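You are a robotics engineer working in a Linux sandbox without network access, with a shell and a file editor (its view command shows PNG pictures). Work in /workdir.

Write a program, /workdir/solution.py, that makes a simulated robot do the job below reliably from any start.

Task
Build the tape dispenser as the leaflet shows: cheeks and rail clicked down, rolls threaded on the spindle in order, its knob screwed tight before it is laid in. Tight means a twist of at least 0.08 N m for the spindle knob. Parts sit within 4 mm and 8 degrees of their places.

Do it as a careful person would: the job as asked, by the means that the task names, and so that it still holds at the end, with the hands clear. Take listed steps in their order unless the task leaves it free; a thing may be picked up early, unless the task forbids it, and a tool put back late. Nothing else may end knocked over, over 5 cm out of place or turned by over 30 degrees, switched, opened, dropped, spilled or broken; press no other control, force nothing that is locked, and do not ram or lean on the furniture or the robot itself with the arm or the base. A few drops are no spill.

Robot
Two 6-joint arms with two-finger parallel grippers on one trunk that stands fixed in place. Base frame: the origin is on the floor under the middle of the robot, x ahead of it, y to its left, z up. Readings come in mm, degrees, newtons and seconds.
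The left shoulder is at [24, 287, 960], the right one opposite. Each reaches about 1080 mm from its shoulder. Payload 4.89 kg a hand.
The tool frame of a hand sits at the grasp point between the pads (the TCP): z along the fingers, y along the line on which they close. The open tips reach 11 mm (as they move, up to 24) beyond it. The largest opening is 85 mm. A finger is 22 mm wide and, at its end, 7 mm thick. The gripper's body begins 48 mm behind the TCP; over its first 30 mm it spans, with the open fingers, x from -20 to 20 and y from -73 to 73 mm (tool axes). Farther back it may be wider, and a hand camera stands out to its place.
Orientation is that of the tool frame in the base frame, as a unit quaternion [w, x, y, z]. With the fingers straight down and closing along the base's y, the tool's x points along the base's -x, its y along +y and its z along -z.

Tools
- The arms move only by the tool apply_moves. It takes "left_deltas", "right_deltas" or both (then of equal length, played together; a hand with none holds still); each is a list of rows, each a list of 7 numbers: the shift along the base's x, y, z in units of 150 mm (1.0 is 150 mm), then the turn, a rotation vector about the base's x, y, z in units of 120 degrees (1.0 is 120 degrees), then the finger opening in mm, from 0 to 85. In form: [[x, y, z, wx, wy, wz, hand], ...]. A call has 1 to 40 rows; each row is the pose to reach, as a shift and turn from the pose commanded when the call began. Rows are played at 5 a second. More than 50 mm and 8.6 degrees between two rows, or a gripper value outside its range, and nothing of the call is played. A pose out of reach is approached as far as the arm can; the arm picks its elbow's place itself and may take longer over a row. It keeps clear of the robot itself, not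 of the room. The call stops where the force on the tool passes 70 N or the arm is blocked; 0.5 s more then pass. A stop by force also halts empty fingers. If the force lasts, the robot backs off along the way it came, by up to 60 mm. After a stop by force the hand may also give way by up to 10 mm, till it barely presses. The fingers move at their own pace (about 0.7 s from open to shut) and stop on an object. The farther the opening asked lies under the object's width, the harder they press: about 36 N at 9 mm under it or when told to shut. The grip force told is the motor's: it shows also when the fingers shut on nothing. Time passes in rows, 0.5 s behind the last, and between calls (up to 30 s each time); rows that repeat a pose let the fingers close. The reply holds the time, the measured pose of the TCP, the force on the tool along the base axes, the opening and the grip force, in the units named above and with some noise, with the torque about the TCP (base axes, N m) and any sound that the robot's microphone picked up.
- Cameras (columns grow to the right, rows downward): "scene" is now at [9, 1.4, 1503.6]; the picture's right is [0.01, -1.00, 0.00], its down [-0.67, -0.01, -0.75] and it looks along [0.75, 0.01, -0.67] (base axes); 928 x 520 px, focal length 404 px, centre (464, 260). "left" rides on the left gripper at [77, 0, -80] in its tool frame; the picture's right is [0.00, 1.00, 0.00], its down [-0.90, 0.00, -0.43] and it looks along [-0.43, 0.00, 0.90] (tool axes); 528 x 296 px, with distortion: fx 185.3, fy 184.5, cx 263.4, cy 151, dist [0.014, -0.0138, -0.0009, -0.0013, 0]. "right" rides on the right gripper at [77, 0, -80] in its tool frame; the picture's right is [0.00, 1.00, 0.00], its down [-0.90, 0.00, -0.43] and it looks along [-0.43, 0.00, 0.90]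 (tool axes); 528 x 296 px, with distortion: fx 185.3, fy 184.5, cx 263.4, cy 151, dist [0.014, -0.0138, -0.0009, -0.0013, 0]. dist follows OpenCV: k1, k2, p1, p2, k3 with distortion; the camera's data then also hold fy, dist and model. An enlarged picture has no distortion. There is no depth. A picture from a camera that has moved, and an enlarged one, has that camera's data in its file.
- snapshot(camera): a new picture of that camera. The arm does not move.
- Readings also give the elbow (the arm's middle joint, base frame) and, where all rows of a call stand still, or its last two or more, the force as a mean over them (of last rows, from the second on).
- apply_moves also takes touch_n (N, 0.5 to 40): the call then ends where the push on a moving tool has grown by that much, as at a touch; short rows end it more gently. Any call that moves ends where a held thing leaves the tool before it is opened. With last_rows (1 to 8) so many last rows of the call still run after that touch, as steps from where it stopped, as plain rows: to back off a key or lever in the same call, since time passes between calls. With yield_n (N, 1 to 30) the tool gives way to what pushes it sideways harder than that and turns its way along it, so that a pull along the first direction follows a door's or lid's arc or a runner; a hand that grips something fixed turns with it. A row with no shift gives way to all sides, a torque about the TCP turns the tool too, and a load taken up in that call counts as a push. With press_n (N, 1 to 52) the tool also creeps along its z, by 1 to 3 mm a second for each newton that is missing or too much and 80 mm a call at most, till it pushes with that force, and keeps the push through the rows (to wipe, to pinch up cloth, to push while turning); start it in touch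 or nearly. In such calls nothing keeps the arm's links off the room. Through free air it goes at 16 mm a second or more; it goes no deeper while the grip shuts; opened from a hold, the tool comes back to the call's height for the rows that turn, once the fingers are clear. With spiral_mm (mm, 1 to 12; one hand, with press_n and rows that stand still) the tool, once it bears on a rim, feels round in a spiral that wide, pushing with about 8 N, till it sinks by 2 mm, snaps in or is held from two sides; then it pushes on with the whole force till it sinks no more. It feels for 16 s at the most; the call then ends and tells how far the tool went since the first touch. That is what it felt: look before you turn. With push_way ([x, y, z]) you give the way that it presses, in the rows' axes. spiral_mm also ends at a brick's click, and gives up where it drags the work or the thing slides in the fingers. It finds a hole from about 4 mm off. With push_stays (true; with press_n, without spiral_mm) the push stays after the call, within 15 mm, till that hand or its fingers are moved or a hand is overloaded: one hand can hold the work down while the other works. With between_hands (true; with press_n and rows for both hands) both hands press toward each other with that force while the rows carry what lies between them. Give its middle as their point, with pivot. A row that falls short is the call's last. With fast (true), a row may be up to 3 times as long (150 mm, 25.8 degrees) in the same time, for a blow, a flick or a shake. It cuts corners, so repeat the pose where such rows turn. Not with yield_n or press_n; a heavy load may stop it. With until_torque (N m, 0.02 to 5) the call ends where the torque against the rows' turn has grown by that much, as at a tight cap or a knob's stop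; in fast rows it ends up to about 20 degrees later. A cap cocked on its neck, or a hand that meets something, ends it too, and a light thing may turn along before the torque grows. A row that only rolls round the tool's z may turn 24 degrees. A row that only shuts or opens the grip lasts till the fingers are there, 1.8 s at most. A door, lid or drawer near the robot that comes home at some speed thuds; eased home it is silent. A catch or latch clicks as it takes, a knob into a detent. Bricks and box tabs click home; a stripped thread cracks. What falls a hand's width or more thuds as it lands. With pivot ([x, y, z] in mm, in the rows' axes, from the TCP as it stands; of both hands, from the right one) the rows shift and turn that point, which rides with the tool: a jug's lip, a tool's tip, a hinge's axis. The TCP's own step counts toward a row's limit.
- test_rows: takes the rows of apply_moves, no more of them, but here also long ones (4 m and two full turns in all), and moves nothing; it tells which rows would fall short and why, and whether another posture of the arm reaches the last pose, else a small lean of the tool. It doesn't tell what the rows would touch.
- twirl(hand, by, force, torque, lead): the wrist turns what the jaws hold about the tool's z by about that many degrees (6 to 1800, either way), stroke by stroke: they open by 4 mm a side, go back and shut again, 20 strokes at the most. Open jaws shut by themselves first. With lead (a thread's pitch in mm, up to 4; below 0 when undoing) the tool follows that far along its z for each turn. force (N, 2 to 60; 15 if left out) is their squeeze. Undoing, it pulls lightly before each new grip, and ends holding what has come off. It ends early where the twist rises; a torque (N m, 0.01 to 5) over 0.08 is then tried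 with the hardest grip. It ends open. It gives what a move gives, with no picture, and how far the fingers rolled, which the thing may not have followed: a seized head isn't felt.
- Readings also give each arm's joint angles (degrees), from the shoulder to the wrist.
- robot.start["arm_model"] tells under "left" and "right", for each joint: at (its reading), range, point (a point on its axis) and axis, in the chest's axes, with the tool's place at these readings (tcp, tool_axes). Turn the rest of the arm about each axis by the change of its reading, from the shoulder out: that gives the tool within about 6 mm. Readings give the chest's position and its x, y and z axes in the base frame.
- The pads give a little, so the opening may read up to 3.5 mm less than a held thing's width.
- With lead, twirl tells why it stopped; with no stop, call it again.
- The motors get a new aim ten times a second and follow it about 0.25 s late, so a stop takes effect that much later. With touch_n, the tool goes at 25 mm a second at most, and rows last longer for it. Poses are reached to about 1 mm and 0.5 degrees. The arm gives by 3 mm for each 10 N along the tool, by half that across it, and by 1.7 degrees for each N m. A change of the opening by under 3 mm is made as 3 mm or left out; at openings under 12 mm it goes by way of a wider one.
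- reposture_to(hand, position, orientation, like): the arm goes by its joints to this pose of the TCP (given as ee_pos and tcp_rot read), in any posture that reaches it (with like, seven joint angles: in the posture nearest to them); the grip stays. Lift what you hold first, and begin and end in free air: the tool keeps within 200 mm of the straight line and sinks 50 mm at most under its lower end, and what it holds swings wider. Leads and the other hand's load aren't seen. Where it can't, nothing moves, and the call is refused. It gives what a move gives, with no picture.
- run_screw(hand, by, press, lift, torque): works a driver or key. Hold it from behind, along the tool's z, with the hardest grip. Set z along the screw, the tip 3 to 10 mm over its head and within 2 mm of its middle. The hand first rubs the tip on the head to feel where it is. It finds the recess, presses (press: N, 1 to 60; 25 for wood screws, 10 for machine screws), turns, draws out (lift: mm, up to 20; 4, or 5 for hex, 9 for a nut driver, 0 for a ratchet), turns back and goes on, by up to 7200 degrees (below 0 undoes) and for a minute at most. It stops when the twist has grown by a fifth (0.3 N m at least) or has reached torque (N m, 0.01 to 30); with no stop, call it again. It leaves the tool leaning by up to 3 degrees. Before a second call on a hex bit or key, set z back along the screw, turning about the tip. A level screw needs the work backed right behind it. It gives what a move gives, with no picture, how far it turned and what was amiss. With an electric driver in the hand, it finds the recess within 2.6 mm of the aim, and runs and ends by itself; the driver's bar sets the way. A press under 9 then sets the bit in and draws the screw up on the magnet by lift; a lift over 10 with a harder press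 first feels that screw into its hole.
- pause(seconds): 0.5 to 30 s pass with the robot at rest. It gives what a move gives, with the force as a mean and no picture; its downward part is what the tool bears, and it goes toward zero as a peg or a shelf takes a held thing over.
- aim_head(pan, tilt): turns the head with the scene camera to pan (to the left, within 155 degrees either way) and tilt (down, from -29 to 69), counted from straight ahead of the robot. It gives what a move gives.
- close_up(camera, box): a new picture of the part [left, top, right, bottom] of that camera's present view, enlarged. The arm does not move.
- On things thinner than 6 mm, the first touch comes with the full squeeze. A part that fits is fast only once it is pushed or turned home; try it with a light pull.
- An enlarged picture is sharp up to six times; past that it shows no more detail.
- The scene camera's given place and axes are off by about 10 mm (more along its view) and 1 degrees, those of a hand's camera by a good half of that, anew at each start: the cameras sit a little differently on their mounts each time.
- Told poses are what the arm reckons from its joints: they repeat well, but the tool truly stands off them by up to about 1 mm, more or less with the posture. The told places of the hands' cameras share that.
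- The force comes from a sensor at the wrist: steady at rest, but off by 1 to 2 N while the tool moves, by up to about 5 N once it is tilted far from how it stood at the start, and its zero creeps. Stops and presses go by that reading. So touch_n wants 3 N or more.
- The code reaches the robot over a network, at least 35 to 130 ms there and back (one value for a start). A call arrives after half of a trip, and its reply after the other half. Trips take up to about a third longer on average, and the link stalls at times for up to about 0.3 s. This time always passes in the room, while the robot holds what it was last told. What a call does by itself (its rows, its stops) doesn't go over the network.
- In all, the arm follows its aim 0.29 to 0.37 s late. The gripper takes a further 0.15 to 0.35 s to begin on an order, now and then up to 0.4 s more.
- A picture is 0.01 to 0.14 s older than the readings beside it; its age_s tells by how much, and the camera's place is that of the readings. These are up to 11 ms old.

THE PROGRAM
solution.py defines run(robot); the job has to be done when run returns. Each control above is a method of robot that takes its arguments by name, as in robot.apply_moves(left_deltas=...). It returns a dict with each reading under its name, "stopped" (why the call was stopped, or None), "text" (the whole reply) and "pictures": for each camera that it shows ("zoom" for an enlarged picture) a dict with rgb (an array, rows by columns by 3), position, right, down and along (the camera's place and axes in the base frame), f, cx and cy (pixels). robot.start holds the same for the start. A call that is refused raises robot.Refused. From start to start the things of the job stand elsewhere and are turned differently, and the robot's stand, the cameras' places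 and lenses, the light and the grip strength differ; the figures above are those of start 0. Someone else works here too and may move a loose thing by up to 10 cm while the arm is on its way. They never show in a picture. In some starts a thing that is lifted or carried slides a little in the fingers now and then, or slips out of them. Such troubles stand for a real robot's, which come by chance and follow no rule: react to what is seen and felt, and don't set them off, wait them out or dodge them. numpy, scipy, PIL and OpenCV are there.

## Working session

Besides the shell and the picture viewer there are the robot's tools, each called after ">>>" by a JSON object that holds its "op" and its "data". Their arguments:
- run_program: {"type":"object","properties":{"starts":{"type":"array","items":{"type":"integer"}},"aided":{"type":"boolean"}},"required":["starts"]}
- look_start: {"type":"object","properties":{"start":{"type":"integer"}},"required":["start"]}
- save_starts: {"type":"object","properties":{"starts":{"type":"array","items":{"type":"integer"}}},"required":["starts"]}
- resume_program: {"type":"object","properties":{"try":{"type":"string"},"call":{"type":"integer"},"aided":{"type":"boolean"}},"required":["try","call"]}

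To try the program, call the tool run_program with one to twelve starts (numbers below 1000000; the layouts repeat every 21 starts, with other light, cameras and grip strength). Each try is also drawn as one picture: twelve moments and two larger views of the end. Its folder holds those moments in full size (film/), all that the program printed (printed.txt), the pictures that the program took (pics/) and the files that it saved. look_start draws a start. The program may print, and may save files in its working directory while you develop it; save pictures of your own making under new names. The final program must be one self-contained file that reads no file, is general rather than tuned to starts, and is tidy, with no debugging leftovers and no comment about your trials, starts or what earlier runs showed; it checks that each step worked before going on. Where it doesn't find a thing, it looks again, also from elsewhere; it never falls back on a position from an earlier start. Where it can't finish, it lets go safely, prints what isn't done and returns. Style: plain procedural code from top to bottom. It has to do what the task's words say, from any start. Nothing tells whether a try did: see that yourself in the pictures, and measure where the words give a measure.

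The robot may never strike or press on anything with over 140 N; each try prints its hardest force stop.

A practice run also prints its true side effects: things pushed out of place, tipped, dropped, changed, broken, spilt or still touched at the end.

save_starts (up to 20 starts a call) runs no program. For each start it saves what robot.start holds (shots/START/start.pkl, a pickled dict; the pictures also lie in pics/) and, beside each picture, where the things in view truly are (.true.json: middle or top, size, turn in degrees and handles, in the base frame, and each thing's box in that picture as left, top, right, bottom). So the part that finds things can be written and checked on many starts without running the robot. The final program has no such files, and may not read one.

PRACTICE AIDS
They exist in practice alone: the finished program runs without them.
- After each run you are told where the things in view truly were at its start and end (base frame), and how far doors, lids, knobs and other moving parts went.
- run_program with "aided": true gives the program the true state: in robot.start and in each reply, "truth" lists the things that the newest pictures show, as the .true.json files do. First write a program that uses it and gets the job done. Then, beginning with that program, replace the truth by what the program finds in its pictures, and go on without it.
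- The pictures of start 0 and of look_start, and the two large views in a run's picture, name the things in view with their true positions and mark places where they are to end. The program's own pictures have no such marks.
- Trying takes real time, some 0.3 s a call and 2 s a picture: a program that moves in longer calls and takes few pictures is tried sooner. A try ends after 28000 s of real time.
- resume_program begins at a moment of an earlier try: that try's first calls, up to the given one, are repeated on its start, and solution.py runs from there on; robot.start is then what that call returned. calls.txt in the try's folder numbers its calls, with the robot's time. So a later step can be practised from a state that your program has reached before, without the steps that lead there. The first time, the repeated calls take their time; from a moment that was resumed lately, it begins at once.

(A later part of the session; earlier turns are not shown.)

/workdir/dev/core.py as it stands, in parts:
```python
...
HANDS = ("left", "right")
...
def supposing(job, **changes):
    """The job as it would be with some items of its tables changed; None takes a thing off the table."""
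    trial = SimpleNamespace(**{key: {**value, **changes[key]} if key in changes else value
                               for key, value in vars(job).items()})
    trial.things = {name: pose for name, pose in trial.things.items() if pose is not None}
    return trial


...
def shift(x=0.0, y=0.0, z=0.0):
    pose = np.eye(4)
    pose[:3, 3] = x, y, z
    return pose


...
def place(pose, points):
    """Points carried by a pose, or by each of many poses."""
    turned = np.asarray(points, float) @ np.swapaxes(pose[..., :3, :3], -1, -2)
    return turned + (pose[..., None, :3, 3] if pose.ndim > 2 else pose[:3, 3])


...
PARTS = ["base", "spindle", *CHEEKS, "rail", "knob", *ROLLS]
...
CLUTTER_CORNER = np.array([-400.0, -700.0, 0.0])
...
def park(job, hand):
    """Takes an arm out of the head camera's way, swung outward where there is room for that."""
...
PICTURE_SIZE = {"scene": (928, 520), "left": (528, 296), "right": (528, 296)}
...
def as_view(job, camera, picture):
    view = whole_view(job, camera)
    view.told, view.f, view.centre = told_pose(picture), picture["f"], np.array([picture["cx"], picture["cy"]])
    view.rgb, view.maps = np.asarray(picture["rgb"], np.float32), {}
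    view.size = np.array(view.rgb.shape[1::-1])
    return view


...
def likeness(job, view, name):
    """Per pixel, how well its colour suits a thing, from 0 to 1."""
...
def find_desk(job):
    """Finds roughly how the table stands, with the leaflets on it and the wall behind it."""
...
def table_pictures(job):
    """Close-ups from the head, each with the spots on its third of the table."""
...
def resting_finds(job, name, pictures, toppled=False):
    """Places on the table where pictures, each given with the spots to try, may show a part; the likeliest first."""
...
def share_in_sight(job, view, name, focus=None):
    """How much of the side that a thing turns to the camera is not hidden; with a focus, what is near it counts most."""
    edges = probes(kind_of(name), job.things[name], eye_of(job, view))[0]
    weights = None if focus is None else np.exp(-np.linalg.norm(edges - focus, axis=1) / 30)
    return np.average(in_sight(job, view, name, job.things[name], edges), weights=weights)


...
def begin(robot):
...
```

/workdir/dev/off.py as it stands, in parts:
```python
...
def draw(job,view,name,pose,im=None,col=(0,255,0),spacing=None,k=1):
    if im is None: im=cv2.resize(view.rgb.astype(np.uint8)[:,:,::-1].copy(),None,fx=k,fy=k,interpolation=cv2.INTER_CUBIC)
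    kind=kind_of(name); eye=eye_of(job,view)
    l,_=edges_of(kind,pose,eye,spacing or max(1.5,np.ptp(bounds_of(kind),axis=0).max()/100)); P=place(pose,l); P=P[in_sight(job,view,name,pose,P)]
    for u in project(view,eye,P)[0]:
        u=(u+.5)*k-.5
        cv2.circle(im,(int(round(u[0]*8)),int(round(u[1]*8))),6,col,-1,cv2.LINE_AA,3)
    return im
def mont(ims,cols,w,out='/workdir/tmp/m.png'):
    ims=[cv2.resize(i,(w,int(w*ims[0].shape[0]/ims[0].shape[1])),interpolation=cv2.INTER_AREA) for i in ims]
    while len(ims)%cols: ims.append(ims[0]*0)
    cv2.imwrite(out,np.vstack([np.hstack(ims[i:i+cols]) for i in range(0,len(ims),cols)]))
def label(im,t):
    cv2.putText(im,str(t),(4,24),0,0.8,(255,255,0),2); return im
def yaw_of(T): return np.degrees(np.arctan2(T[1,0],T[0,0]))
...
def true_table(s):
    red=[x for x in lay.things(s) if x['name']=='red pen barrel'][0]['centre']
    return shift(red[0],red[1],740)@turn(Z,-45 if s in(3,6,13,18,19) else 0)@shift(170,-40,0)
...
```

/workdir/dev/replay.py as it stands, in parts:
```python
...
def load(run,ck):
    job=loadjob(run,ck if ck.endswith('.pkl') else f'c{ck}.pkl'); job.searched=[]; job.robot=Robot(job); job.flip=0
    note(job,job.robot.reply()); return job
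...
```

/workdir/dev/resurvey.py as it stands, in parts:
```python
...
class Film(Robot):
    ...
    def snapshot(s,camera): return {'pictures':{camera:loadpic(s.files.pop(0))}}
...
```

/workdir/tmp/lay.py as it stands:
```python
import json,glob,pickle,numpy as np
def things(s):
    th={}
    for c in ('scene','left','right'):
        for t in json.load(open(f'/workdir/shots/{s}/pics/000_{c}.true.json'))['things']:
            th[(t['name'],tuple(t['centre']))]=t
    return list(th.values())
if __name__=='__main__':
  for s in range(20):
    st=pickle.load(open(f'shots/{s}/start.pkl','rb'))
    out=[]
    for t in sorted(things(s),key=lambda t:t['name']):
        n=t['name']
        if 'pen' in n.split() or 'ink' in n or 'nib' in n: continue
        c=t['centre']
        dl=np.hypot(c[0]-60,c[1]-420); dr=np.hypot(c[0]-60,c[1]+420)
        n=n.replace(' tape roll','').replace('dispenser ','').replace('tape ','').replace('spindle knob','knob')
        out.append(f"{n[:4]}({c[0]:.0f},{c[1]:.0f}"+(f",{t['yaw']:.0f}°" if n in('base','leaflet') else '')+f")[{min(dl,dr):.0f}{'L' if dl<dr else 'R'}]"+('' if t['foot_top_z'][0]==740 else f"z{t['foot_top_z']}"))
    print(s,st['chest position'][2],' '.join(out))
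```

```bash
cd /workdir && cat src/50_vision* src/55_search*
```

```text
# ---------------------------------------------------------------- pictures

PICTURE_SIZE = {"scene": (928, 520), "left": (528, 296), "right": (528, 296)}
FLAT = np.eye(6)[:, [0, 1, 5]]
RISING = np.eye(6)[:, [2]]
FREE = np.eye(6)


def told_pose(picture):
    told = shift(*picture["position"])
    told[:3, :3] = Rotation.from_matrix(np.column_stack([picture[axis] for axis in ("right", "down", "along")])).as_matrix()
    return told


def whole_view(job, camera):
    """What a camera would see now: its pose and lens, and the robot and its loads in front of it."""
    lens = job.lenses[camera]
    arms = [robot_balls(hand, job.tool[hand], job.opening[hand]) for hand in HANDS]
    return SimpleNamespace(camera=camera, told=told_pose(lens) if camera == "scene" else job.tool[camera] @ HAND_CAMERA,
                           f=lens["f"], centre=np.array([lens["cx"], lens["cy"]]), size=np.array(PICTURE_SIZE[camera]),
                           balls=np.vstack([np.column_stack([middles[0], radii]) for middles, radii in arms]),
                           loads={load.name: job.tool[hand] @ load.grip for hand, load in job.load.items() if load})


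def as_view(job, camera, picture):
    view = whole_view(job, camera)
    view.told, view.f, view.centre = told_pose(picture), picture["f"], np.array([picture["cx"], picture["cy"]])
    view.rgb, view.maps = np.asarray(picture["rgb"], np.float32), {}
    view.size = np.array(view.rgb.shape[1::-1])
    return view


def eye_of(job, view):
    return view.told @ job.mounts[view.camera]


def project(view, eye, points):
    """Pixels and depths of points."""
    local = (points - eye[:3, 3]) @ eye[:3, :3]
    depth = np.maximum(local[..., 2], 1.0)
    return view.centre + view.f * local[..., :2] / depth[..., None], depth


def in_picture(view, pixels, border=2):
    return np.all((pixels > border) & (pixels < view.size - 1 - border), -1)


def sample(image, pixels):
    """An image's values at rows of pixels."""
    pixels = np.asarray(pixels, np.float32)
    return cv2.remap(image, pixels[..., 0], pixels[..., 1], cv2.INTER_LINEAR, borderMode=cv2.BORDER_REPLICATE)


def close_up(job, camera, points):
    """An enlarged picture that holds these points."""
    whole = whole_view(job, camera)
    size = whole.size
    pixels = np.clip(project(whole, eye_of(job, whole), points)[0], 0, size)
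    half = size / 2 * np.clip((np.ptp(pixels, axis=0) / size).max(), 1 / 6, 0.98)
    middle = np.clip((pixels.min(0) + pixels.max(0)) / 2, half + 1, size - half - 1)
    reply = job.robot.close_up(camera=camera, box=np.append(middle - half, middle + half).tolist())
    return as_view(job, camera, reply["pictures"]["zoom"])


def picture_of(job, camera, kind, pose, margin):
    points = place(pose, skin(kind, 9.0)[0])
    return close_up(job, camera, np.vstack([points + margin * way for way in (X, -X, Y, -Y)]))


# ---------------------------------------------------------------- fitting a shape to the edges in a picture

def edges_of(kind, pose, eye, spacing):
    """Points on a thing's edges and round outlines, with their directions, in the thing's frame."""
    points, ways = [], []
    for solid in SHAPES[kind]:
        sides = list(zip(solid.outline, np.roll(solid.outline, -1, 0)))
        if solid.round:
            x, y, _ = place(inverse(pose @ solid.frame), eye[:3, 3])
            rings = [ring(radius, height, spacing) for radius, height in solid.outline if radius > 0]
            pieces = [(circle, unit(np.cross(Z, circle))) for circle in rings]
            lines = []
            for ((radius, low), (upper, high)), sign in product(sides, (-1, 1)):
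                if 0 < radius == upper < np.hypot(x, y) and low < high:
                    angle = np.arctan2(y, x) + sign * np.arccos(radius / np.hypot(x, y))
                    lines.append([(radius * np.cos(angle), radius * np.sin(angle), z) for z in (low, high)])
        else:
            heights, pieces = (solid.low[2], solid.high[2]), []
            lines = [((*start, z), (*end, z)) for start, end in sides for z in heights]
            lines += [[(*corner, z) for z in heights] for corner in solid.outline]
        for start, end in lines:
            line = along_line(start, end, spacing)
            pieces.append((line, np.tile(unit(np.subtract(end, start)), (len(line), 1))))
        points += [place(solid.frame, piece) for piece, _ in pieces]
        ways += [way @ solid.frame[:3, :3].T for _, way in pieces]
    return np.vstack(points), np.vstack(ways)


def hidden_by(kind, pose, eye, points):
    """Which points a thing hides from the camera."""
    rays, hidden = unit(eye[:3, 3] - points), np.zeros(len(points), bool)
    for index, solid in enumerate(SHAPES[kind]):
        frame = inverse(pose @ solid.frame)
        starts, ways = place(frame, points), rays @ frame[:3, :3].T + 1e-9
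        bounds = np.sort([(solid.low - starts) / ways, (solid.high - starts) / ways], 0)
        enter, leave = np.maximum(bounds[0].max(1), 0.0), bounds[1].min(1)
        crossing = np.flatnonzero((leave > enter + 0.5) & ~hidden)
        if not len(crossing):
            continue
        lengths = np.linspace(enter[crossing], leave[crossing], 26, axis=1)[:, 1:-1, None]
        inner = (starts[crossing, None] + lengths * ways[crossing, None]).reshape(-1, 3)
        flat = np.column_stack([np.hypot(*inner[:, :2].T), inner[:, 2]]) if solid.round else inner[:, :2]
        hidden[crossing] = (outline_distance(solid.outline, flat, solid.round) < -0.03).reshape(-1, 24).any(1)
    return hidden


def behind_robot(view, eye, points):
    balls = view.balls[np.linalg.norm(view.balls[:, :3] - eye[:3, 3], axis=1) > view.balls[:, 3] + 12]
    rays, towards = points - eye[:3, 3], balls[:, :3] - eye[:3, 3]
    lengths = np.linalg.norm(rays, axis=1, keepdims=True)
    ahead = (rays / lengths) @ towards.T
    return np.any(((towards ** 2).sum(1) - ahead ** 2 < balls[:, 3] ** 2) & (ahead > 0) & (ahead < lengths), 1)


def in_sight(job, view, name, pose, points):
    """Which points of a thing show in a picture: not hidden by itself, by another thing or by the robot."""
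    eye = eye_of(job, view)
    seen = in_picture(view, project(view, eye, points)[0]) & ~behind_robot(view, eye, points)
    for other, at in {**job.things, **view.loads, name: pose}.items():
        if kind_of(other) not in ("table", "wall"):
            seen[seen] = ~hidden_by(kind_of(other), at, eye, points[seen])
    return seen


def smoothed(view, blur):
    key = ("smooth", round(blur, 1))
    if key not in view.maps:
        view.maps[key] = cv2.GaussianBlur(np.log(view.rgb + 40), (0, 0), key[1])
    return view.maps[key]


def edges_across(job, view, name, pose, reach):
    """For each model edge point in sight: the picture's edges on a line across it, up to `reach` mm either way."""
    kind, eye = kind_of(name), eye_of(job, view)
    local, ways = edges_of(kind, pose, eye, max(2.0, np.ptp(bounds_of(kind), axis=0).max() / 70))
    seen = in_sight(job, view, name, pose, place(pose, local))
    local, ways = local[seen], ways[seen] @ pose[:3, :3].T
    if len(local) < 12:
        return None
    points = place(pose, local)
    pixels, depth = project(view, eye, points)
    along = unit(project(view, eye, points + 0.1 * ways)[0] - pixels)
    normals, scale = along[:, ::-1] * [1, -1], view.f / depth
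    pitch = max(0.5, reach * np.median(scale) / 24)
    offsets = pitch * np.arange(-26, 27)
    image = smoothed(view, max(0.7, pitch, 0.12 * np.median(scale)))
    lines = pixels[:, None] + offsets[:, None] * normals[:, None]
    half = np.maximum(0.7 * scale, 1.5)[:, None, None] * along[:, None]
    colours = np.mean([sample(image, lines + share * half) for share in (-1, -0.5, 0, 0.5, 1)], 0)
    slope = np.linalg.norm(colours[:, 2:] - colours[:, :-2], axis=2)
    before, here, after = slope[:, :-2], slope[:, 1:-1], slope[:, 2:]
    fine = (before - after) / np.minimum(before - 2 * here + after, -1e-9) / 2
    usual = max(0.5 * np.median(slope.max(1)), 0.02)
    strength = np.where((here > before) & (here >= after), here ** 2 / (here ** 2 + usual ** 2), 0)
    return SimpleNamespace(view=view, local=local, pixels=pixels, normals=normals, scale=scale, strength=strength,
                           pitch=pitch, offsets=offsets[2:-2] + pitch * np.clip(fine, -0.5, 0.5))


def match(found, moved, width):
    """The offset of the picture's edge that lies nearest to each moved model point, and the trust in it."""
    width = np.maximum(width * found.scale, 0.9)[:, None]
    weights = found.strength * np.exp(-0.5 * ((found.offsets - moved[:, None]) / width) ** 2)
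    sharp = weights ** 2 + 1e-12
    return (sharp * found.offsets).sum(1) / sharp.sum(1), weights.max(1)


def likeliest_change(sightings, reach):
    """Of many small changes of a thing's pose, the one that brings most of its edges onto edges of the pictures."""
    rates = np.vstack([found.rates / found.scale[:, None] for found in sightings])
    trials = np.random.default_rng(0).uniform(-1, 1, (200 * rates.shape[1] ** 2, rates.shape[1]))
    trials[0] = 0
    changes = trials * np.minimum(0.55 * reach / np.sqrt(np.mean(rates ** 2, 0) + 1e-9), 2.5 * reach)
    scores = -0.015 * len(rates) * (trials ** 2).sum(1)
    for found in sightings:
        steps = np.arange(-27, 28)
        trusts = np.array([match(found, np.full(len(found.rates), step * found.pitch), reach / 6)[1] for step in steps])
        moved = np.clip(np.round(changes @ found.rates.T / found.pitch), -27, 27).astype(int) + 27
        scores += trusts[moved, np.arange(len(found.rates))].sum(1)
    return changes[scores.argmax()]


def fit(job, views, name, pose, reach, freedom=FLAT):
    """Moves a thing's model onto the pictures' edges. The columns of `freedom` are the shifts and turns
    about its middle, along the base axes, that it may make. Also tells what share of its edges were found."""
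    for reach in np.maximum([reach, reach / 2.5, reach / 6], 1.5):
        middle = place(pose, middle_of(kind_of(name)))
        sightings = [found for found in (edges_across(job, view, name, pose, reach) for view in views) if found]
        if not sightings:
            return SimpleNamespace(pose=pose, support=0.0, sightings=[])
        for found in sightings:
            eye, points = eye_of(job, found.view), place(pose, found.local)
            moves = [place(nudge(0.01 * way), points - middle) + middle for way in freedom.T]
            found.rates = np.column_stack([100 * ((project(found.view, eye, move)[0] - found.pixels)
                                                  * found.normals).sum(1) for move in moves])
        change = likeliest_change(sightings, reach)
        for width in np.geomspace(reach / 4, max(reach / 8, 0.3), 5):
            normal, pull = np.eye(len(change)) * 0.5 / reach ** 2, np.zeros(len(change))
            for found in sightings:
                found.aim, found.trust = match(found, found.rates @ change, width)
                weighted = found.rates.T * found.trust / (found.scale ** 2 + 4)
                normal, pull = normal + weighted @ found.rates, pull + weighted @ found.aim
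            change = np.linalg.solve(normal, pull)
        pose = shift(*middle) @ nudge(freedom @ change) @ shift(*-middle) @ pose
    support = np.concatenate([match(found, found.rates @ change, 0.4 * reach)[1] for found in sightings]).mean()
    return SimpleNamespace(pose=pose, support=support, sightings=sightings)


# ---------------------------------------------------------------- searching a picture for a thing

# hue, its spread and the least saturation
WOOD = (36, 11, 0.22)
ANY_COLOUR = (0, 180, 0.15)
TINTS = {"base": (17, 8, 0.3), "roll pink": (340, 22, 0.1), "roll orange": (26, 9, 0.25), "roll yellow": (49, 9, 0.2),
         "roll green": (112, 24, 0.15), "roll teal": (174, 20, 0.15), "roll purple": (282, 22, 0.15)}


def blocked_by_robot(job, view):
    if "robot" not in view.maps:
        mask = np.zeros(view.rgb.shape[:2], np.uint8)
        pixels, depths = project(view, eye_of(job, view), view.balls[:, :3])
        for pixel, depth, radius in zip(pixels, depths, view.balls[:, 3]):
            if depth > radius + 25:
                cv2.circle(mask, np.round(pixel).astype(int).tolist(), int(radius * view.f / depth + 1), 1, -1)
        view.maps["robot"] = mask > 0
    return view.maps["robot"]


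def edge_field(job, view, blur):
    """Per pixel, how surely an edge runs close by, as a vector at twice the angle of the edge's normal."""
    key = ("edges", round(blur))
    if key not in view.maps:
        blur = max(key[1], 1)
        fine = max(0.7, blur / 3)
        dy, dx = np.gradient(smoothed(view, fine), axis=(0, 1))
        tensor = np.dstack([(dx * dx - dy * dy).sum(2), (2 * dx * dy).sum(2), (dx * dx + dy * dy).sum(2)])
        tensor[blocked_by_robot(job, view)] = 0
        tensor = cv2.GaussianBlur(tensor, (0, 0), blur)
        view.maps[key] = tensor[..., :2] / (tensor[..., 2:] + 0.006 / (fine * blur))
    return view.maps[key]


def on_table(job, view, height=0.0):
    """Per pixel, where its ray meets the level of the table, in the table's frame."""
    eye = inverse(job.things["table"]) @ eye_of(job, view)
    rows, columns = np.indices(view.rgb.shape[:2], np.float32)
    rays = np.dstack([(columns - view.centre[0]) / view.f, (rows - view.centre[1]) / view.f, np.ones_like(rows)])
    rays = rays @ eye[:3, :3].T
    return eye[:3, 3] + rays * ((height - eye[2, 3]) / np.minimum(rays[..., 2:], -1e-3))


def over_table(points, inset):
    """For points in the table's frame: whether they are that far within its edges."""
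    return np.all(np.abs(points[..., :2]) < bounds_of("table")[1, :2] - inset, -1)


def colours(job, view):
    """Hue, saturation and brightness, with the bare table taken as white."""
    if "colours" not in view.maps:
        rgb = cv2.GaussianBlur(view.rgb, (0, 0), 1.0) + 4
        white = np.full(3, np.percentile(rgb, 90))
        if "table" in job.things:
            top = rgb[over_table(on_table(job, view), 20) & ~blocked_by_robot(job, view)][::7]
            if len(top) > 500:
                greyness = top.min(1) / top.max(1)
                white = np.median(top[greyness >= np.percentile(greyness, 60)], 0)
        view.maps["colours"] = cv2.split(cv2.cvtColor((rgb / white).astype(np.float32), cv2.COLOR_RGB2HSV))
    return view.maps["colours"]


def ramp(values, none, full):
    return np.clip((values - none) / (full - none), 0, 1)


def hue_gap(hue, other):
    return np.abs((hue - other + 180) % 360 - 180)


def likeness(job, view, name):
    """Per pixel, how well its colour suits a thing, from 0 to 1."""
    if name not in view.maps:
        hue, saturation, brightness = colours(job, view)
        if kind_of(name) in ("desk", "table", "leaflet"):
            like = ramp(saturation, 0.4, 0.1) * ramp(brightness, 0.1, 0.25)
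        elif name == "knob":
            like = ramp(brightness, 0.65, 0.3) * ramp(saturation, 0.5, 0.35)
        else:
            middle, spread, least = TINTS.get(name, WOOD)
            like = ramp(hue_gap(hue, middle), 2 * spread, spread) * ramp(saturation, least / 2.5, least)
        view.maps[name] = np.where(blocked_by_robot(job, view), 0.3, like).astype(np.float32)
    return view.maps[name]


def probes(kind, pose, eye):
    """Where to test a picture for a thing: points on its visible edges with their directions, points that
    show its colour, and points just beside its outline."""
    size = np.ptp(bounds_of(kind), axis=0).max()
    local, ways = edges_of(kind, pose, eye, max(6.0, size / 22))
    edges, ways = place(pose, local), ways @ pose[:3, :3].T
    seen = ~hidden_by(kind, pose, eye, edges)
    edges, ways = edges[seen], ways[seen]
    points, coloured = skin(kind, max(7.0, size // 12))
    inner = place(pose, np.random.default_rng(0).permutation(points[coloured])[:120])
    aside = max(5.0, size / 25) * unit(np.cross(ways, edges - eye[:3, 3]))
    outer = np.vstack([edges + aside, edges - aside])
    outer = outer[~hidden_by(kind, pose, eye, outer + size * unit(outer - eye[:3, 3]))]
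    return edges, ways, inner[~hidden_by(kind, pose, eye, inner)], outer


def sample_moved(image, view, eye, points, moves):
    """An image's values at some points, with a row for each move of them all; zero beyond the picture."""
    lens = eye[:3, :3] @ np.array([[view.f, 0, 0], [0, view.f, 0], [*view.centre, 1]])
    x, y, z = np.float32(moves @ lens).T[:, :, None] + np.float32((points - eye[:3, 3]) @ lens).T[:, None]
    z = np.maximum(z, 1)
    return cv2.remap(image, x / z, y / z, cv2.INTER_LINEAR)


def rate_poses(job, view, name, rests, spots, grain):
    """Rates each resting pose at each spot by the edges and colours that the picture shows there."""
    kind, eye = kind_of(name), eye_of(job, view)
    distance = np.median(project(view, eye, spots)[1])
    field, like = edge_field(job, view, 0.6 * grain * view.f / distance), likeness(job, view, name)
    ratings = np.zeros((len(spots), len(rests)))
    span = max(150, distance / 3, np.ptp(bounds_of(kind), axis=0).max())
    groups = np.unique((spots - spots.min(0)) // span, axis=0, return_inverse=True)[1].ravel()
    for group in range(groups.max() + 1):
        centre = spots[groups == group].mean(0)
        moves = spots[groups == group] - centre
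        for index, rest in enumerate(rests):
            edges, ways, inner, outer = probes(kind, shift(*centre) @ rest, eye)
            if min(len(edges), len(inner), len(outer)) == 0:
                continue
            dx, dy = unit(project(view, eye, edges + ways)[0] - project(view, eye, edges)[0]).T
            wanted = np.column_stack([dy * dy - dx * dx, -2 * dx * dy]).ravel() / len(edges)
            agreement = np.einsum("ij,j", sample_moved(field, view, eye, edges, moves).reshape(len(moves), -1),
                                  np.float32(wanted))
            inner, outer = [sample_moved(like, view, eye, points, moves).mean(1) for points in (inner, outer)]
            ratings[groups == group, index] = agreement + 0.7 * (inner - outer)
    return ratings


def colour_merit(job, view, name, pose):
    """How much more a thing's place shows its colour than the picture around it does; middling if it is hidden.
    Glare on the thing counts little. The spindle is known by the rolls that are on it."""
    eye, tallies = eye_of(job, view), np.array([[0.7, 2.0], [0.0, 2.0]])
    rolls = {roll: pose @ job.seats[roll][1] for roll in ROLLS if name == "spindle" and roll not in job.loose}
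    for piece, at in (rolls or {name: pose}).items():
        for tally, points, glare in zip(tallies, probes(kind_of(piece), at, eye)[2:], (0.8, 0.0)):
            pixels = project(view, eye, points[in_sight(job, view, name, pose, points)])[0][None]
            if pixels.size:
                weights = 1 - glare * ramp(sample(view.rgb, pixels).min(2), 205, 230)
                tally += np.sum(weights * sample(likeness(job, view, piece), pixels)), weights.sum()
    inner, outer = tallies[:, 0] / tallies[:, 1]
    return max(inner - 0.7 * outer, 0.0)


def appraise(job, view, name, pose, reach, freedom=FLAT):
    found = fit(job, [view], name, pose, reach, freedom)
    found.merit = found.support * colour_merit(job, view, name, found.pose)
    return found


def search(job, view, name, rests, spots, grain, count, freedom=FLAT):
    """Fits a thing at the few best rated places; the best fit comes first."""
    finds = []
    ratings = rate_poses(job, view, name, rests, spots, grain) if len(spots) else np.zeros((1, 1))
    while len(finds) < count and ratings.max() > 0.25:
        spot, rest = np.unravel_index(ratings.argmax(), ratings.shape)
        finds.append(appraise(job, view, name, shift(*spots[spot]) @ rests[rest], 1.5 * grain, freedom))
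        alike = apart(np.array(rests), rests[rest])[1] < 25
        ratings[np.ix_(np.linalg.norm(spots - spots[spot], axis=1) < 5 * grain, alike)] = 0
    return sorted(finds, key=lambda found: -found.merit)


def grid(xs, ys, step, height=0.0):
    xs, ys = np.meshgrid(np.arange(xs[0], xs[1] + 1, step), np.arange(ys[0], ys[1] + 1, step))
    return np.column_stack([xs.ravel(), ys.ravel(), np.full(xs.size, height)])


def settled(kind, way):
    """A thing turned a given way, resting on a level surface with its middle over the origin."""
    return shift(*-place(way, middle_of(kind))[:2], -lowest_of(kind, way)) @ way


def resting_poses(kind, toppled):
    """The poses in which a thing can rest: as it is handed out, or all others."""
    step = int(np.clip(800 / np.ptp(bounds_of(kind), axis=0).max(), 5, 15))
    return [turn(Z, yaw) @ settled(kind, way) for way, span in (RESTS[kind][1:] if toppled else RESTS[kind][:1])
            for yaw in range(0, span, step)]


def askew_poses(kind):
    """Poses all round, for a thing that has come to rest on or against another one."""
    turns = Rotation.random(300 if SHAPES[kind][0].round else 1500, 0).as_rotvec(degrees=True)
    return [settled(kind, way) for way in map(turn, turns) if kind != "roll" or way[2, 2] > 0]


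def covered(job, view, margin, but=()):
    """The pixels that known things cover, each grown by a margin; some solids may be left out."""
    eye, mask = eye_of(job, view), np.zeros(view.rgb.shape[:2], np.uint8)
    for name, pose in job.things.items():
        for solid in SHAPES[kind_of(name)] if name not in ("table", "wall") else []:
            corners = place(pose @ solid.frame, list(product(*zip(solid.low - margin, solid.high + margin))))
            pixels, depths = project(view, eye, corners)
            if depths.min() > 20 and not any(solid is other for other in but):
                cv2.fillConvexPoly(mask, cv2.convexHull(np.round(pixels).astype(np.int32)), 1)
    return mask > 0


def colour_at(job, view, like, spots, rise):
    """How much of a colour shows round each spot, at some height; none for spots off the picture or the table."""
    pixels, depths = project(view, eye_of(job, view), spots + rise * Z)
    window = int(44 * view.f / np.median(depths)) | 1
    valid = in_picture(view, pixels) & over_table(place(inverse(job.things["table"]), spots), -35)
    return sample(cv2.blur(like, (window, window)), pixels[:, None])[:, 0] * valid


def likely_spots(job, view, name, spots, rise):
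    """The spots that are not taken by another thing, and where a thing's colour shows."""
    spots = spots[colour_at(job, view, likeness(job, view, name), spots, rise) > 0.1]
    for other, pose in job.things.items():
        if other not in (name, "table", "wall"):
            spots = spots[distance_to(kind_of(other), pose, spots + 8 * Z) > 5]
    return spots


def stray_spots(job, view, name, spots):
    """The spots with the most of a thing's colour that no known thing accounts for."""
    like = likeness(job, view, name) * ~covered(job, view, 0, SHAPES["base"][:2]) * ~blocked_by_robot(job, view)
    amount = colour_at(job, view, like, spots, 15)
    return spots[np.argsort(-amount)[:min(np.sum(amount > 0.08), 250)]]
```

```bash
cd /workdir && cat dev/replay.py; grep -v ' again ' runs/033_start11/trace.txt | sed -n 13,40p | cut -c1-160
```

```text
"""replay.py RUN CKPT [nsteps]: kinematic replay from a checkpoint"""
import sys; sys.path.insert(0,'/workdir/dev'); sys.path.insert(0,'/workdir/tmp')
from dry import *
from h5 import why
def load(run,ck):
    job=loadjob(run,ck if ck.endswith('.pkl') else f'c{ck}.pkl'); job.searched=[]; job.robot=Robot(job); job.flip=0
    note(job,job.robot.reply()); return job
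def todo(job):
    return [s for s in core.STEPS[2:] if s[1] is core.lay_in or (s[2] if len(s)>2 else 'knob') in job.loose]
def loud():
    fw=core.find_way
    def f(job,hand,goal):
        try: return fw(job,hand,goal)
        except Setback:
            for T in (job.tool[hand],goal): print(np.round(T[:3,3]),np.round(T[:3,2],2),np.round(joints_for(hand,T)),why(job,hand,T,job.opening[hand],(),job.load[hand]))
            import traceback; print([x.name for x in traceback.extract_stack()]); raise
    core.find_way=f
if __name__=='__main__':
    out=stub(); loud(); job=load(sys.argv[1],sys.argv[2]); core.ATTEMPTS=2
    for title,step,*names in todo(job)[:int(sys.argv[3]) if len(sys.argv)>3 else 99]:
        if not core.persist(job,step,*names): print('FAILED',title); break
    print(' | '.join(out))
27 59
27 56
27 ===== find the parts robot time 101.7 cpu 77
30 comfort -4.95
30 [-4.95 -4.95 -4.95 -4.95 -4.95]
30 ===== have the base within reach robot time 101.7 cpu 80
33 move aside cheek one left 0 [950. 225. 747.] [0. 1. 0.]
36 look cheek one [-0.3 -1.6] [0.75 0.8 ] 0.46
38 look cheek one [0.2 0. ] [0.64 0.8 ] 0.34
42 in hand cheek one left 0.61 52.0 [ 0.2  0.2 -2.2 -0.9]
44 touch True 2.4
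47 move aside cheek one left 0 [750. 165. 747.] [0. 1. 0.]
49 look cheek one [ 1.6 -0.4] [0.78 0.8 ] 0.32
51 Setback the cheek one is not where it was < mount set_on_pegs arrange move_aside take reach_for look_again find_in
61 candidate cheek one 1.15 0.58 0.54 [898. 301. 747.] [0. 1. 0.]
61 candidate cheek one 1.15 0.32 0.21 [896. 301. 747.] [0. 1. 0.]
61 candidate cheek one 1.15 0.28 0.05 [793. 388. 767.] [-1.  0.  0.]
61 candidate cheek one 1.15 0.28 0.05 [795. 390. 767.] [-1.  0.  0.]
61 candidate cheek one 1.0 0.59 0.5 [898. 301. 747.] [ 0.01 -1.    0.  ]
61 candidate cheek one 1.0 0.59 0.5 [898. 301. 747.] [ 0.01 -1.    0.  ]
61 candidate cheek one 1.0 0.59 0.49 [898. 301. 747.] [-0.01  1.    0.  ]
61 candidate cheek one 1.0 0.59 0.49 [898. 301. 747.] [-0.01  1.    0.  ]
61 candidate cheek one 1.0 0.36 0.23 [894. 302. 753.] [-0.63  0.45 -0.63]
61 candidate cheek one 1.0 0.33 0.21 [890. 302. 758.] [ 0.6  -0.43 -0.67]
62 found cheek one [917. 284. 747.] 0.54
62 move aside cheek one left 15 [940. 216. 747.] [0. 1. 0.]
65 look cheek one [ 1.  -0.6] [0.79 0.8 ] 0.48
67 look cheek one [1.  1.1] [0.75 0.8 ] 0.3
```

View /workdir/runs/033_start11/film.png

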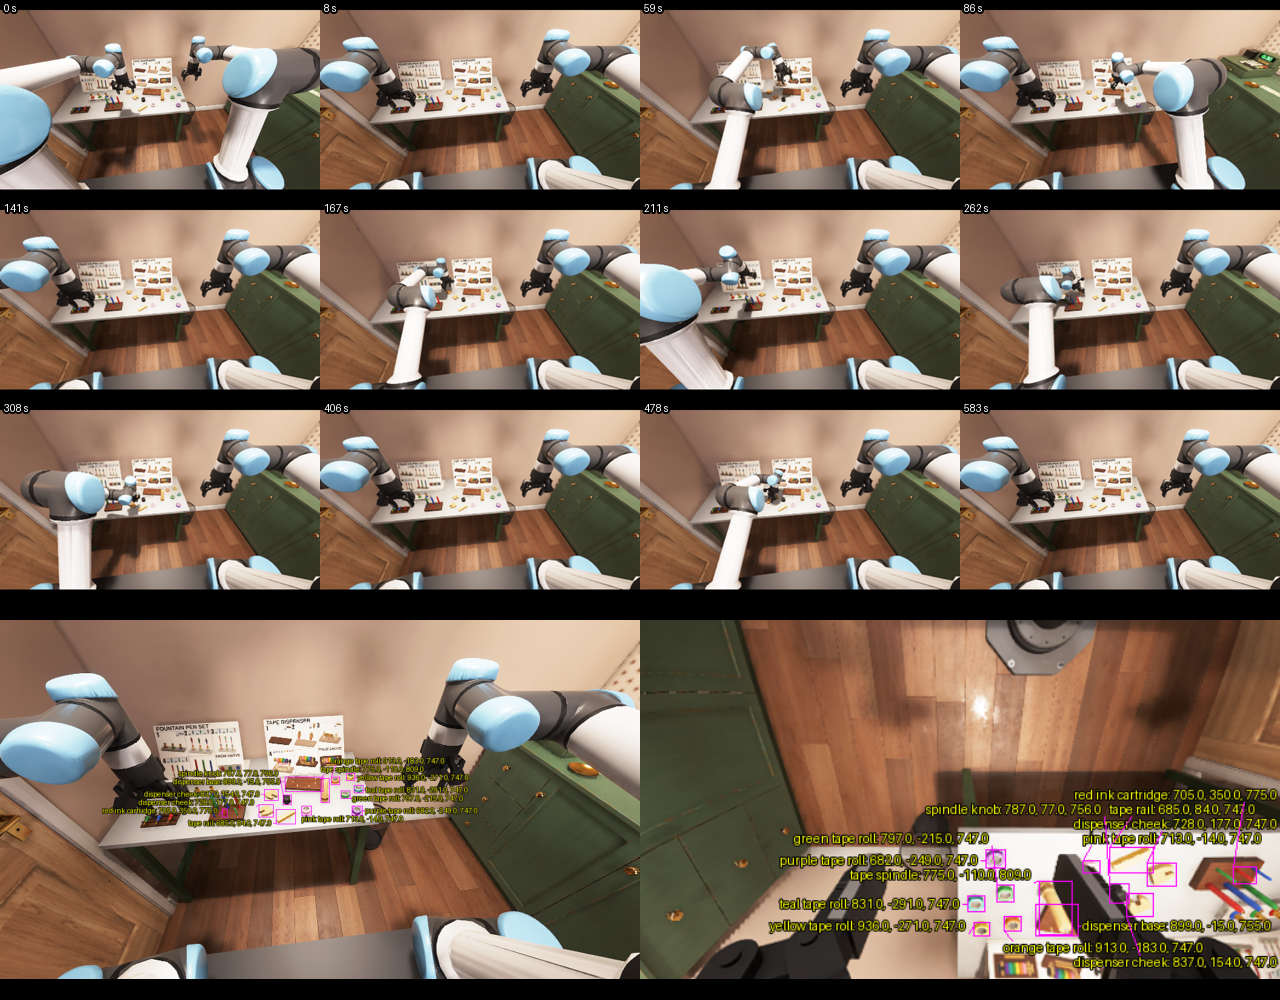

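```bash
cd /workdir && cat tmp/h5.py | head -30; cat > tmp/c1.py <<'E'
import sys; sys.path.insert(0,'/workdir/dev')
from replay import *
for run,ck,s in (('033_start11','27',11),('033_start7','98',7)):
    job=load(run,ck); T=true_table(s)@shift(-8,0,0)
    print(run,'true table',T[:2,3].round())
    for n,P in job.things.items(): print('  ',n,mid(n,P).round(),round(yaw_of(P),1),P[2,:3].round(1))
    if job.clutter is not None:
        idx=np.argwhere(job.clutter<0); P=place(job.things['table'],idx*8+CLUTTER_CORNER)
        lab,n=ndimage.label(job.clutter<0)
        for k in range(1,n+1):
            P=place(job.things['table'],np.argwhere(lab==k)*8+CLUTTER_CORNER); print('   clutter',len(P),P.min(0).round(),P.max(0).round())
E
python tmp/c1.py
```

```text
import sys; sys.path.insert(0,'/workdir/dev')
from dry import *
def why(job,h,T,op,skip=(),load=None):
    m,r=robot_balls(h,T,op,load); m=m[0]; out={}
    for k,at in job.things.items():
        if k not in skip: d=distance_to(kind_of(k),at,m)-r; out[k]=(round(d.min()),int(d.argmin()))
    c=room_at(job,m,job.things)-r; out['clutter']=(round(c.min()),int(c.argmin()))
    o,orad=robot_now(job,OTHER[h]); c=(cdist(m,o)-orad).min(1)-r; out['arm']=(round(c.min()),int(c.argmin()))
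    c=np.hypot(np.maximum(m[:, 0] - 60, 0), np.maximum(np.abs(m[:, 1]) - 60, 0)) - 90-r; out['trunk']=(round(c.min()),int(c.argmin()))
    return {k:v for k,v in out.items() if v[0]<12}
if __name__=='__main__':
  for s,n in ((2,'cheek one'),(8,'rail')):
    job=scene(s); job.setbacks=2; pose=job.things[n]; print(s,np.round(mid(n,pose)),round(yaw_of(pose)))
    g=grasps_of(job,n,pose)
    for h in HANDS:
        r=rate_grasps(job,h,pose,g,30,(n,'table','base'))
        for i in np.argsort(-r)[:4]:
            if r[i]>-1.5: print(h,round(r[i],2),g[i].tilt,g[i].width,np.round(g[i].hold[:3,3]),round(joint_room(joints_for(h,pose@g[i].hold))[0]),why(job,h,pose@g[i].hold,g[i].width+18,(n,'table')))
  out=stub(); job=scene(4); job.flip=1
  import core
  fw=core.find_way
  def f(job,hand,goal):
    try: return fw(job,hand,goal)
    except Setback:
        for T in (job.tool[hand],goal): print(np.round(T[:3,3]),np.round(T[:3,2],2),np.round(joints_for(hand,T)),why(job,hand,T,job.opening[hand],(),job.load[hand]))
        import traceback; print([x.name for x in traceback.extract_stack()]); raise SystemExit
  core.find_way=f
  for t,step,*a in STEPS[:4]: step(job,*a); core.take_stock(job)
033_start11 true table [917. 260.]
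   table [917. 258. 725.] -0.0 [0. 0. 1.]
   wall [1267.  258. 1440.] -0.0 [0. 0. 1.]
   leaflet one [1092.  513.  871.] -0.0 [0. 0. 1.]
   leaflet two [1091.  -38.  871.] -0.0 [0. 0. 1.]
   base [736. 936. 756.] -126.4 [0. 0. 1.]
   spindle [ 776. -110.  809.] 0.0 [0. 0. 1.]
   cheek one [933. 234. 747.] 168.8 [-0.  1.  0.]
   cheek two [838. 155. 747.] -53.0 [0. 1. 0.]
   rail [685.  85. 747.] 123.8 [0. 1. 0.]
   knob [787.  78. 756.] -2.8 [0. 0. 1.]
   roll pink [714. -13. 748.] 2.9 [0. 0. 1.]
   roll orange [ 916. -184.  748.] -0.2 [0. 0. 1.]
   roll yellow [ 939. -273.  748.] -0.3 [0. 0. 1.]
   roll green [ 798. -217.  748.] 0.0 [0. 0. 1.]
   roll teal [ 833. -294.  748.] -0.1 [0. 0. 1.]
   roll purple [ 682. -251.  748.] -0.2 [0. 0. 1.]
   clutter 25905 [669. 270. 740.] [1190.  830.  860.]
   clutter 2960 [829. -98. 740.] [981. 102. 860.]
033_start7 true table [917. 210.]
   table [918. 212. 725.] -0.2 [0. 0. 1.]
   wall [1268.  211. 1440.] -0.2 [0. 0. 1.]
   leaflet one [1091.  462.  871.] -0.2 [0. 0. 1.]
   leaflet two [1078.  -86.  871.] 0.1 [0. 0. 1.]
   base [ 905. -116.  776.] -93.3 [0. 0. 1.]
   spindle [ 780. -301.  809.] -0.0 [0. 0. 1.]
   rail [ 842. -329.  747.] 157.6 [0. 1. 0.]
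   knob [980. 190. 756.] 1.0 [0. 0. 1.]
   roll pink [ 730. -185.  748.] -4.5 [0. 0. 1.]
   roll orange [780. -90. 748.] -0.8 [0. 0. 1.]
   roll yellow [ 902. -282.  748.] 14.7 [0. 0. 1.]
   roll green [ 853. -352.  748.] 0.4 [0. 0. 1.]
   roll teal [ 812. -180.  748.] 7.7 [0. 0. 1.]
   roll purple [802.  42. 748.] 0.1 [0. 0. 1.]
   clutter 18128 [670. 217. 740.] [1095.  784.  860.]
   clutter 1090 [735. 713. 740.] [847. 785. 860.]
   clutter 16 [775. 785. 740.] [775. 785. 860.]
   clutter 433 [845.  64. 740.] [965. 144. 812.]
```

```bash
cd /workdir && cat tmp/b6.py; ls runs/033_start11/pics | head -30; sed -n 1,12p runs/033_start11/calls.txt | cut -c1-150; grep -v ' again ' runs/033_start7/trace.txt | sed -n 12,20p; grep 'rail' runs/033_start7/trace.txt | head -20
```

```text
import sys; sys.path.insert(0,'/workdir/dev')
from resurvey import *
core.trace=lambda *a: None
ims=[]
for run in sys.argv[1:]:
    try: j=resurvey(run)
    except Exception as e: print(run,'ERR',repr(e)); continue
    print(run,j.things['table'][:3,3].round(),round(yaw_of(j.things['table']),1),[ (place(inverse(j.things['table']),j.things[n][:3,3]).round().tolist(), round(float(yaw_of(inverse(j.things['table'])@j.things[n])),1)) for n in LEAFLETS],[n for n in PARTS if n not in j.things],flush=True)
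    cv2.imwrite(f'/workdir/tmp/r_{run}.png',label(drawall(j,j.overview)[0:400,150:780].copy(),run))
    pickle.dump((j.things,j.mounts,j.clutter),open(f'/workdir/tmp/r_{run}.pkl','wb'))
000_left.json
000_left.png
000_right.json
000_right.png
000_scene.json
000_scene.png
004_scene.json
004_scene.png
005_scene.json
005_scene.png
006_zoom.json
006_zoom.png
007_zoom.json
007_zoom.png
008_zoom.json
008_zoom.png
011_zoom.json
011_zoom.png
014_zoom.json
014_zoom.png
018_zoom.json
018_zoom.png
021_zoom.json
021_zoom.png
025_zoom.json
025_zoom.png
028_zoom.json
028_zoom.png
032_zoom.json
032_zoom.png
1 2.9 s apply_moves
2 6.0 s apply_moves
3 6.0 s snapshot
4 8.3 s snapshot
5 8.4 s close_up
6 8.5 s close_up
7 8.5 s close_up
8 42.4 s apply_moves
9 42.4 s close_up
10 48.7 s apply_moves
11 48.8 s close_up
12 53.7 s apply_moves
7 roll purple 0.56/0.47
26 43
26 45
26 ===== find the parts robot time 102.6 cpu 70
29 comfort 1.0
29 ===== have the base within reach robot time 102.6 cpu 73
32 cheek one right 0 0.87
35 look cheek one [0.7 0.1] [0.74 0.8 ] 0.49
37 look cheek one [0.1 0.2] [0.62 0.8 ] 0.58
7 rail 0.73/0.55
26 again rail left 0.27 0.09
26 again rail right 0.29 0.07
26 again rail right 0.19 0.02
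26 again rail left 0.2 0.0
26 again rail right 0.25 0.02
26 again rail right 0.19 0.02
29 again rail scene 0.73 0.44
32 again rail scene 0.7 0.43
68 again rail scene 0.71 0.4
102 again rail scene 0.71 0.4
104 again rail left 0.38 0.0
104 Setback the rail is not where it was < mount set_on_pegs rail_holes_down find_in
114 candidate rail 1.15 0.54 0.55 [893. 104. 747.] [0. 1. 0.]
114 candidate rail 1.15 0.37 0.26 [913.  93. 747.] [0. 1. 0.]
114 candidate rail 1.15 0.29 0.13 [889.  97. 752.] [0. 0. 1.]
114 candidate rail 1.0 0.59 0.52 [893. 103. 746.] [ 0.    1.   -0.02]
114 candidate rail 1.0 0.43 0.27 [880. 114. 756.] [-0.   -0.77  0.64]
114 candidate rail 1.0 0.42 0.24 [883. 106. 761.] [0.02 0.97 0.23]
114 candidate rail 1.0 0.59 0.53 [893. 103. 746.] [-0.   -1.   -0.02]
```

```bash
cd /workdir && cat dev/resurvey.py; cat > tmp/c2.py <<'E'
import sys; sys.path.insert(0,'/workdir/dev')
from off import *
ims=[cv2.imread(f'/workdir/runs/{r}/pics/00{i}_zoom.png') for r,i in (('033_start11',6),('033_start11',8),('033_start7',6),('033_start7',7))]
mont(ims,2,750)
E
python tmp/c2.py
```

```text
"""resurvey.py RUN...: the survey again, on the pictures that a run took"""
import sys; sys.path.insert(0,'/workdir/dev')
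from dry import *
class Film(Robot):
    def __init__(s,run):
        s.rows=0; s.width={h:0 for h in HANDS}
        s.files=[f for f in sorted(glob.glob(f'/workdir/runs/{run}/pics/*.png')) if '/000_' not in f]
        pics={c:loadpic(f'/workdir/runs/{run}/pics/000_{c}') for c in PICTURE_SIZE}
        s.job=SimpleNamespace(tool={h:arm_at(h,PARKED)[0][0] for h in HANDS},asked={h:85. for h in HANDS})
        s.start=s.reply(pictures=pics)
    def snapshot(s,camera): return {'pictures':{camera:loadpic(s.files.pop(0))}}
    def close_up(s,camera,box): return {'pictures':{'zoom':loadpic(s.files.pop(0))}}
def resurvey(run):
    r=Film(run); job=begin(r); r.job=job
    f=core.follow
    core.follow=lambda job,hand,path,*a,**k: job.tool.__setitem__(hand,path[-1])
    core.survey(job); core.follow=f
    return job
if __name__=='__main__':
    import cProfile,pstats
    core.trace=lambda *a: None if a[0]=='again' else print(*a,end='; ')
    p=cProfile.Profile(); p.enable(); job=resurvey(sys.argv[1]); p.disable(); print()
    pstats.Stats(p).sort_stats('cumtime').print_stats(int(sys.argv[2]))
```

View /workdir/tmp/m.png

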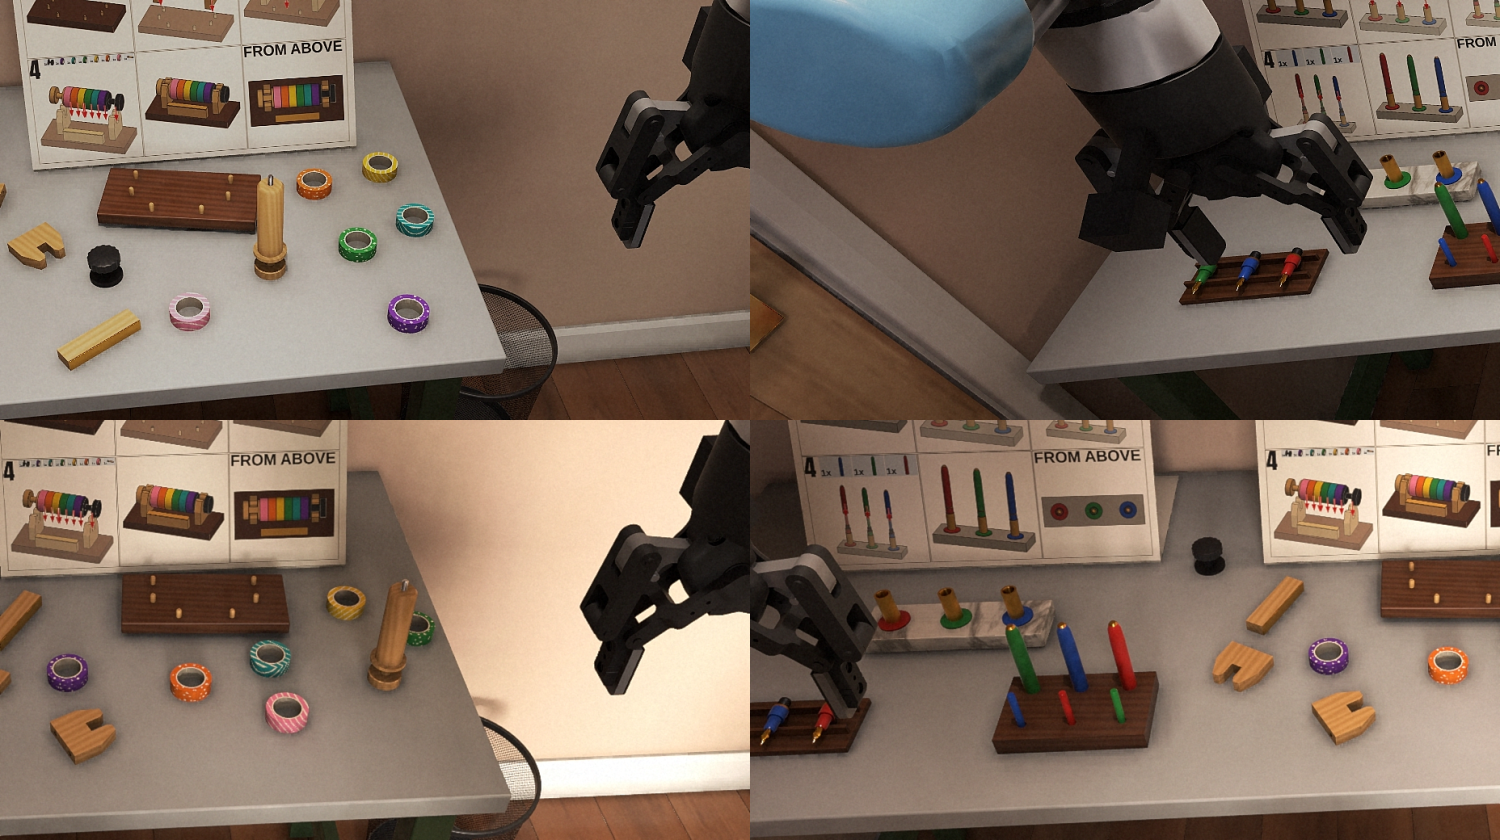

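```bash
cd /workdir && cat > tmp/c3.py <<'E'
import sys; sys.path.insert(0,'/workdir/dev')
from resurvey import *
def first(run):
    r=Film(run); job=begin(r); r.job=job
    core.follow=lambda job,hand,path,*a,**k: job.tool.__setitem__(hand,path[-1])
    job.things, job.mounts = {}, {camera: np.eye(4) for camera in PICTURE_SIZE}
    core.find_desk(job)
    for hand in HANDS: park(job, hand)
    job.overview = as_view(job, "scene", job.robot.snapshot(camera="scene")["pictures"]["scene"])
    return job, table_pictures(job)
if __name__=='__main__':
  ims=[]
  for run,upto in (('033_start11','base'),('033_start7','rail')):
    job,pics=first(run); print(job.things['table'][:3,3].round())
    for name in PARTS:
        finds=resting_finds(job,name,pics)
        if name==upto:
            for f in finds:
                v=f.sightings[0].view if f.sightings else None
                print(name,mid(name,f.pose).round(),round(yaw_of(f.pose)),'%.2f %.2f'%(f.support,f.merit),v and len(f.sightings[0].local),v and round(share_in_sight(supposing(job,things={name:f.pose}),v,name),2))
            for f in finds[:2]: ims.append(draw(job,f.sightings[0].view,name,f.pose))
            ims.append(cv2.cvtColor((255*likeness(job,pics[0][0],name)).astype(np.uint8),cv2.COLOR_GRAY2BGR))
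            break
        job.things[name]=finds[0].pose
  mont(ims,3,500)
E
python tmp/c3.py
```

```text
[908. 260. 740.]
base [721. 886. 756.] -127 0.44 0.26 366 0.94
base [708. 868. 756.] -127 0.43 0.24 369 0.94
base [881. -21. 756.] 80 0.34 0.22 502 1.0
base [720. 885. 756.] 53 0.42 0.22 372 0.94
base [708. 869. 756.] 53 0.42 0.22 375 0.94
base [880. -27. 756.] -101 0.36 0.22 510 1.0
base [876. -51. 756.] 80 0.34 0.18 503 1.0
base [715. 351. 756.] -90 0.32 0.17 509 1.0
base [876. -51. 756.] -100 0.32 0.17 510 1.0
base [715. 307. 756.] -90 0.34 0.16 509 1.0
base [715. 351. 756.] 90 0.32 0.15 505 1.0
base [888.  16. 756.] 80 0.28 0.13 502 1.0
[912. 223. 740.]
rail [ 842. -322.  747.] 158 0.73 0.55 83 0.43
rail [889. 113. 747.] 151 0.59 0.52 192 1.0
rail [906. 104. 747.] 151 0.44 0.27 192 1.0
rail [662. 857. 747.] 53 0.39 0.18 140 1.0
rail [703. 622. 747.] 90 0.32 0.10 192 1.0
rail [703. 582. 747.] 90 0.31 0.10 192 1.0
rail [1063.  -94.  747.] 72 0.00 0.00 None None
rail [1071.  -62.  747.] 80 0.00 0.00 None None
rail [ 823. -313.  747.] 160 0.00 0.00 None None
rail [1141.  462.  747.] 16 0.00 0.00 None None
rail [1036.   42.  747.] 72 0.00 0.00 None None
rail [1041.  478.  747.] 80 0.00 0.00 None None
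```

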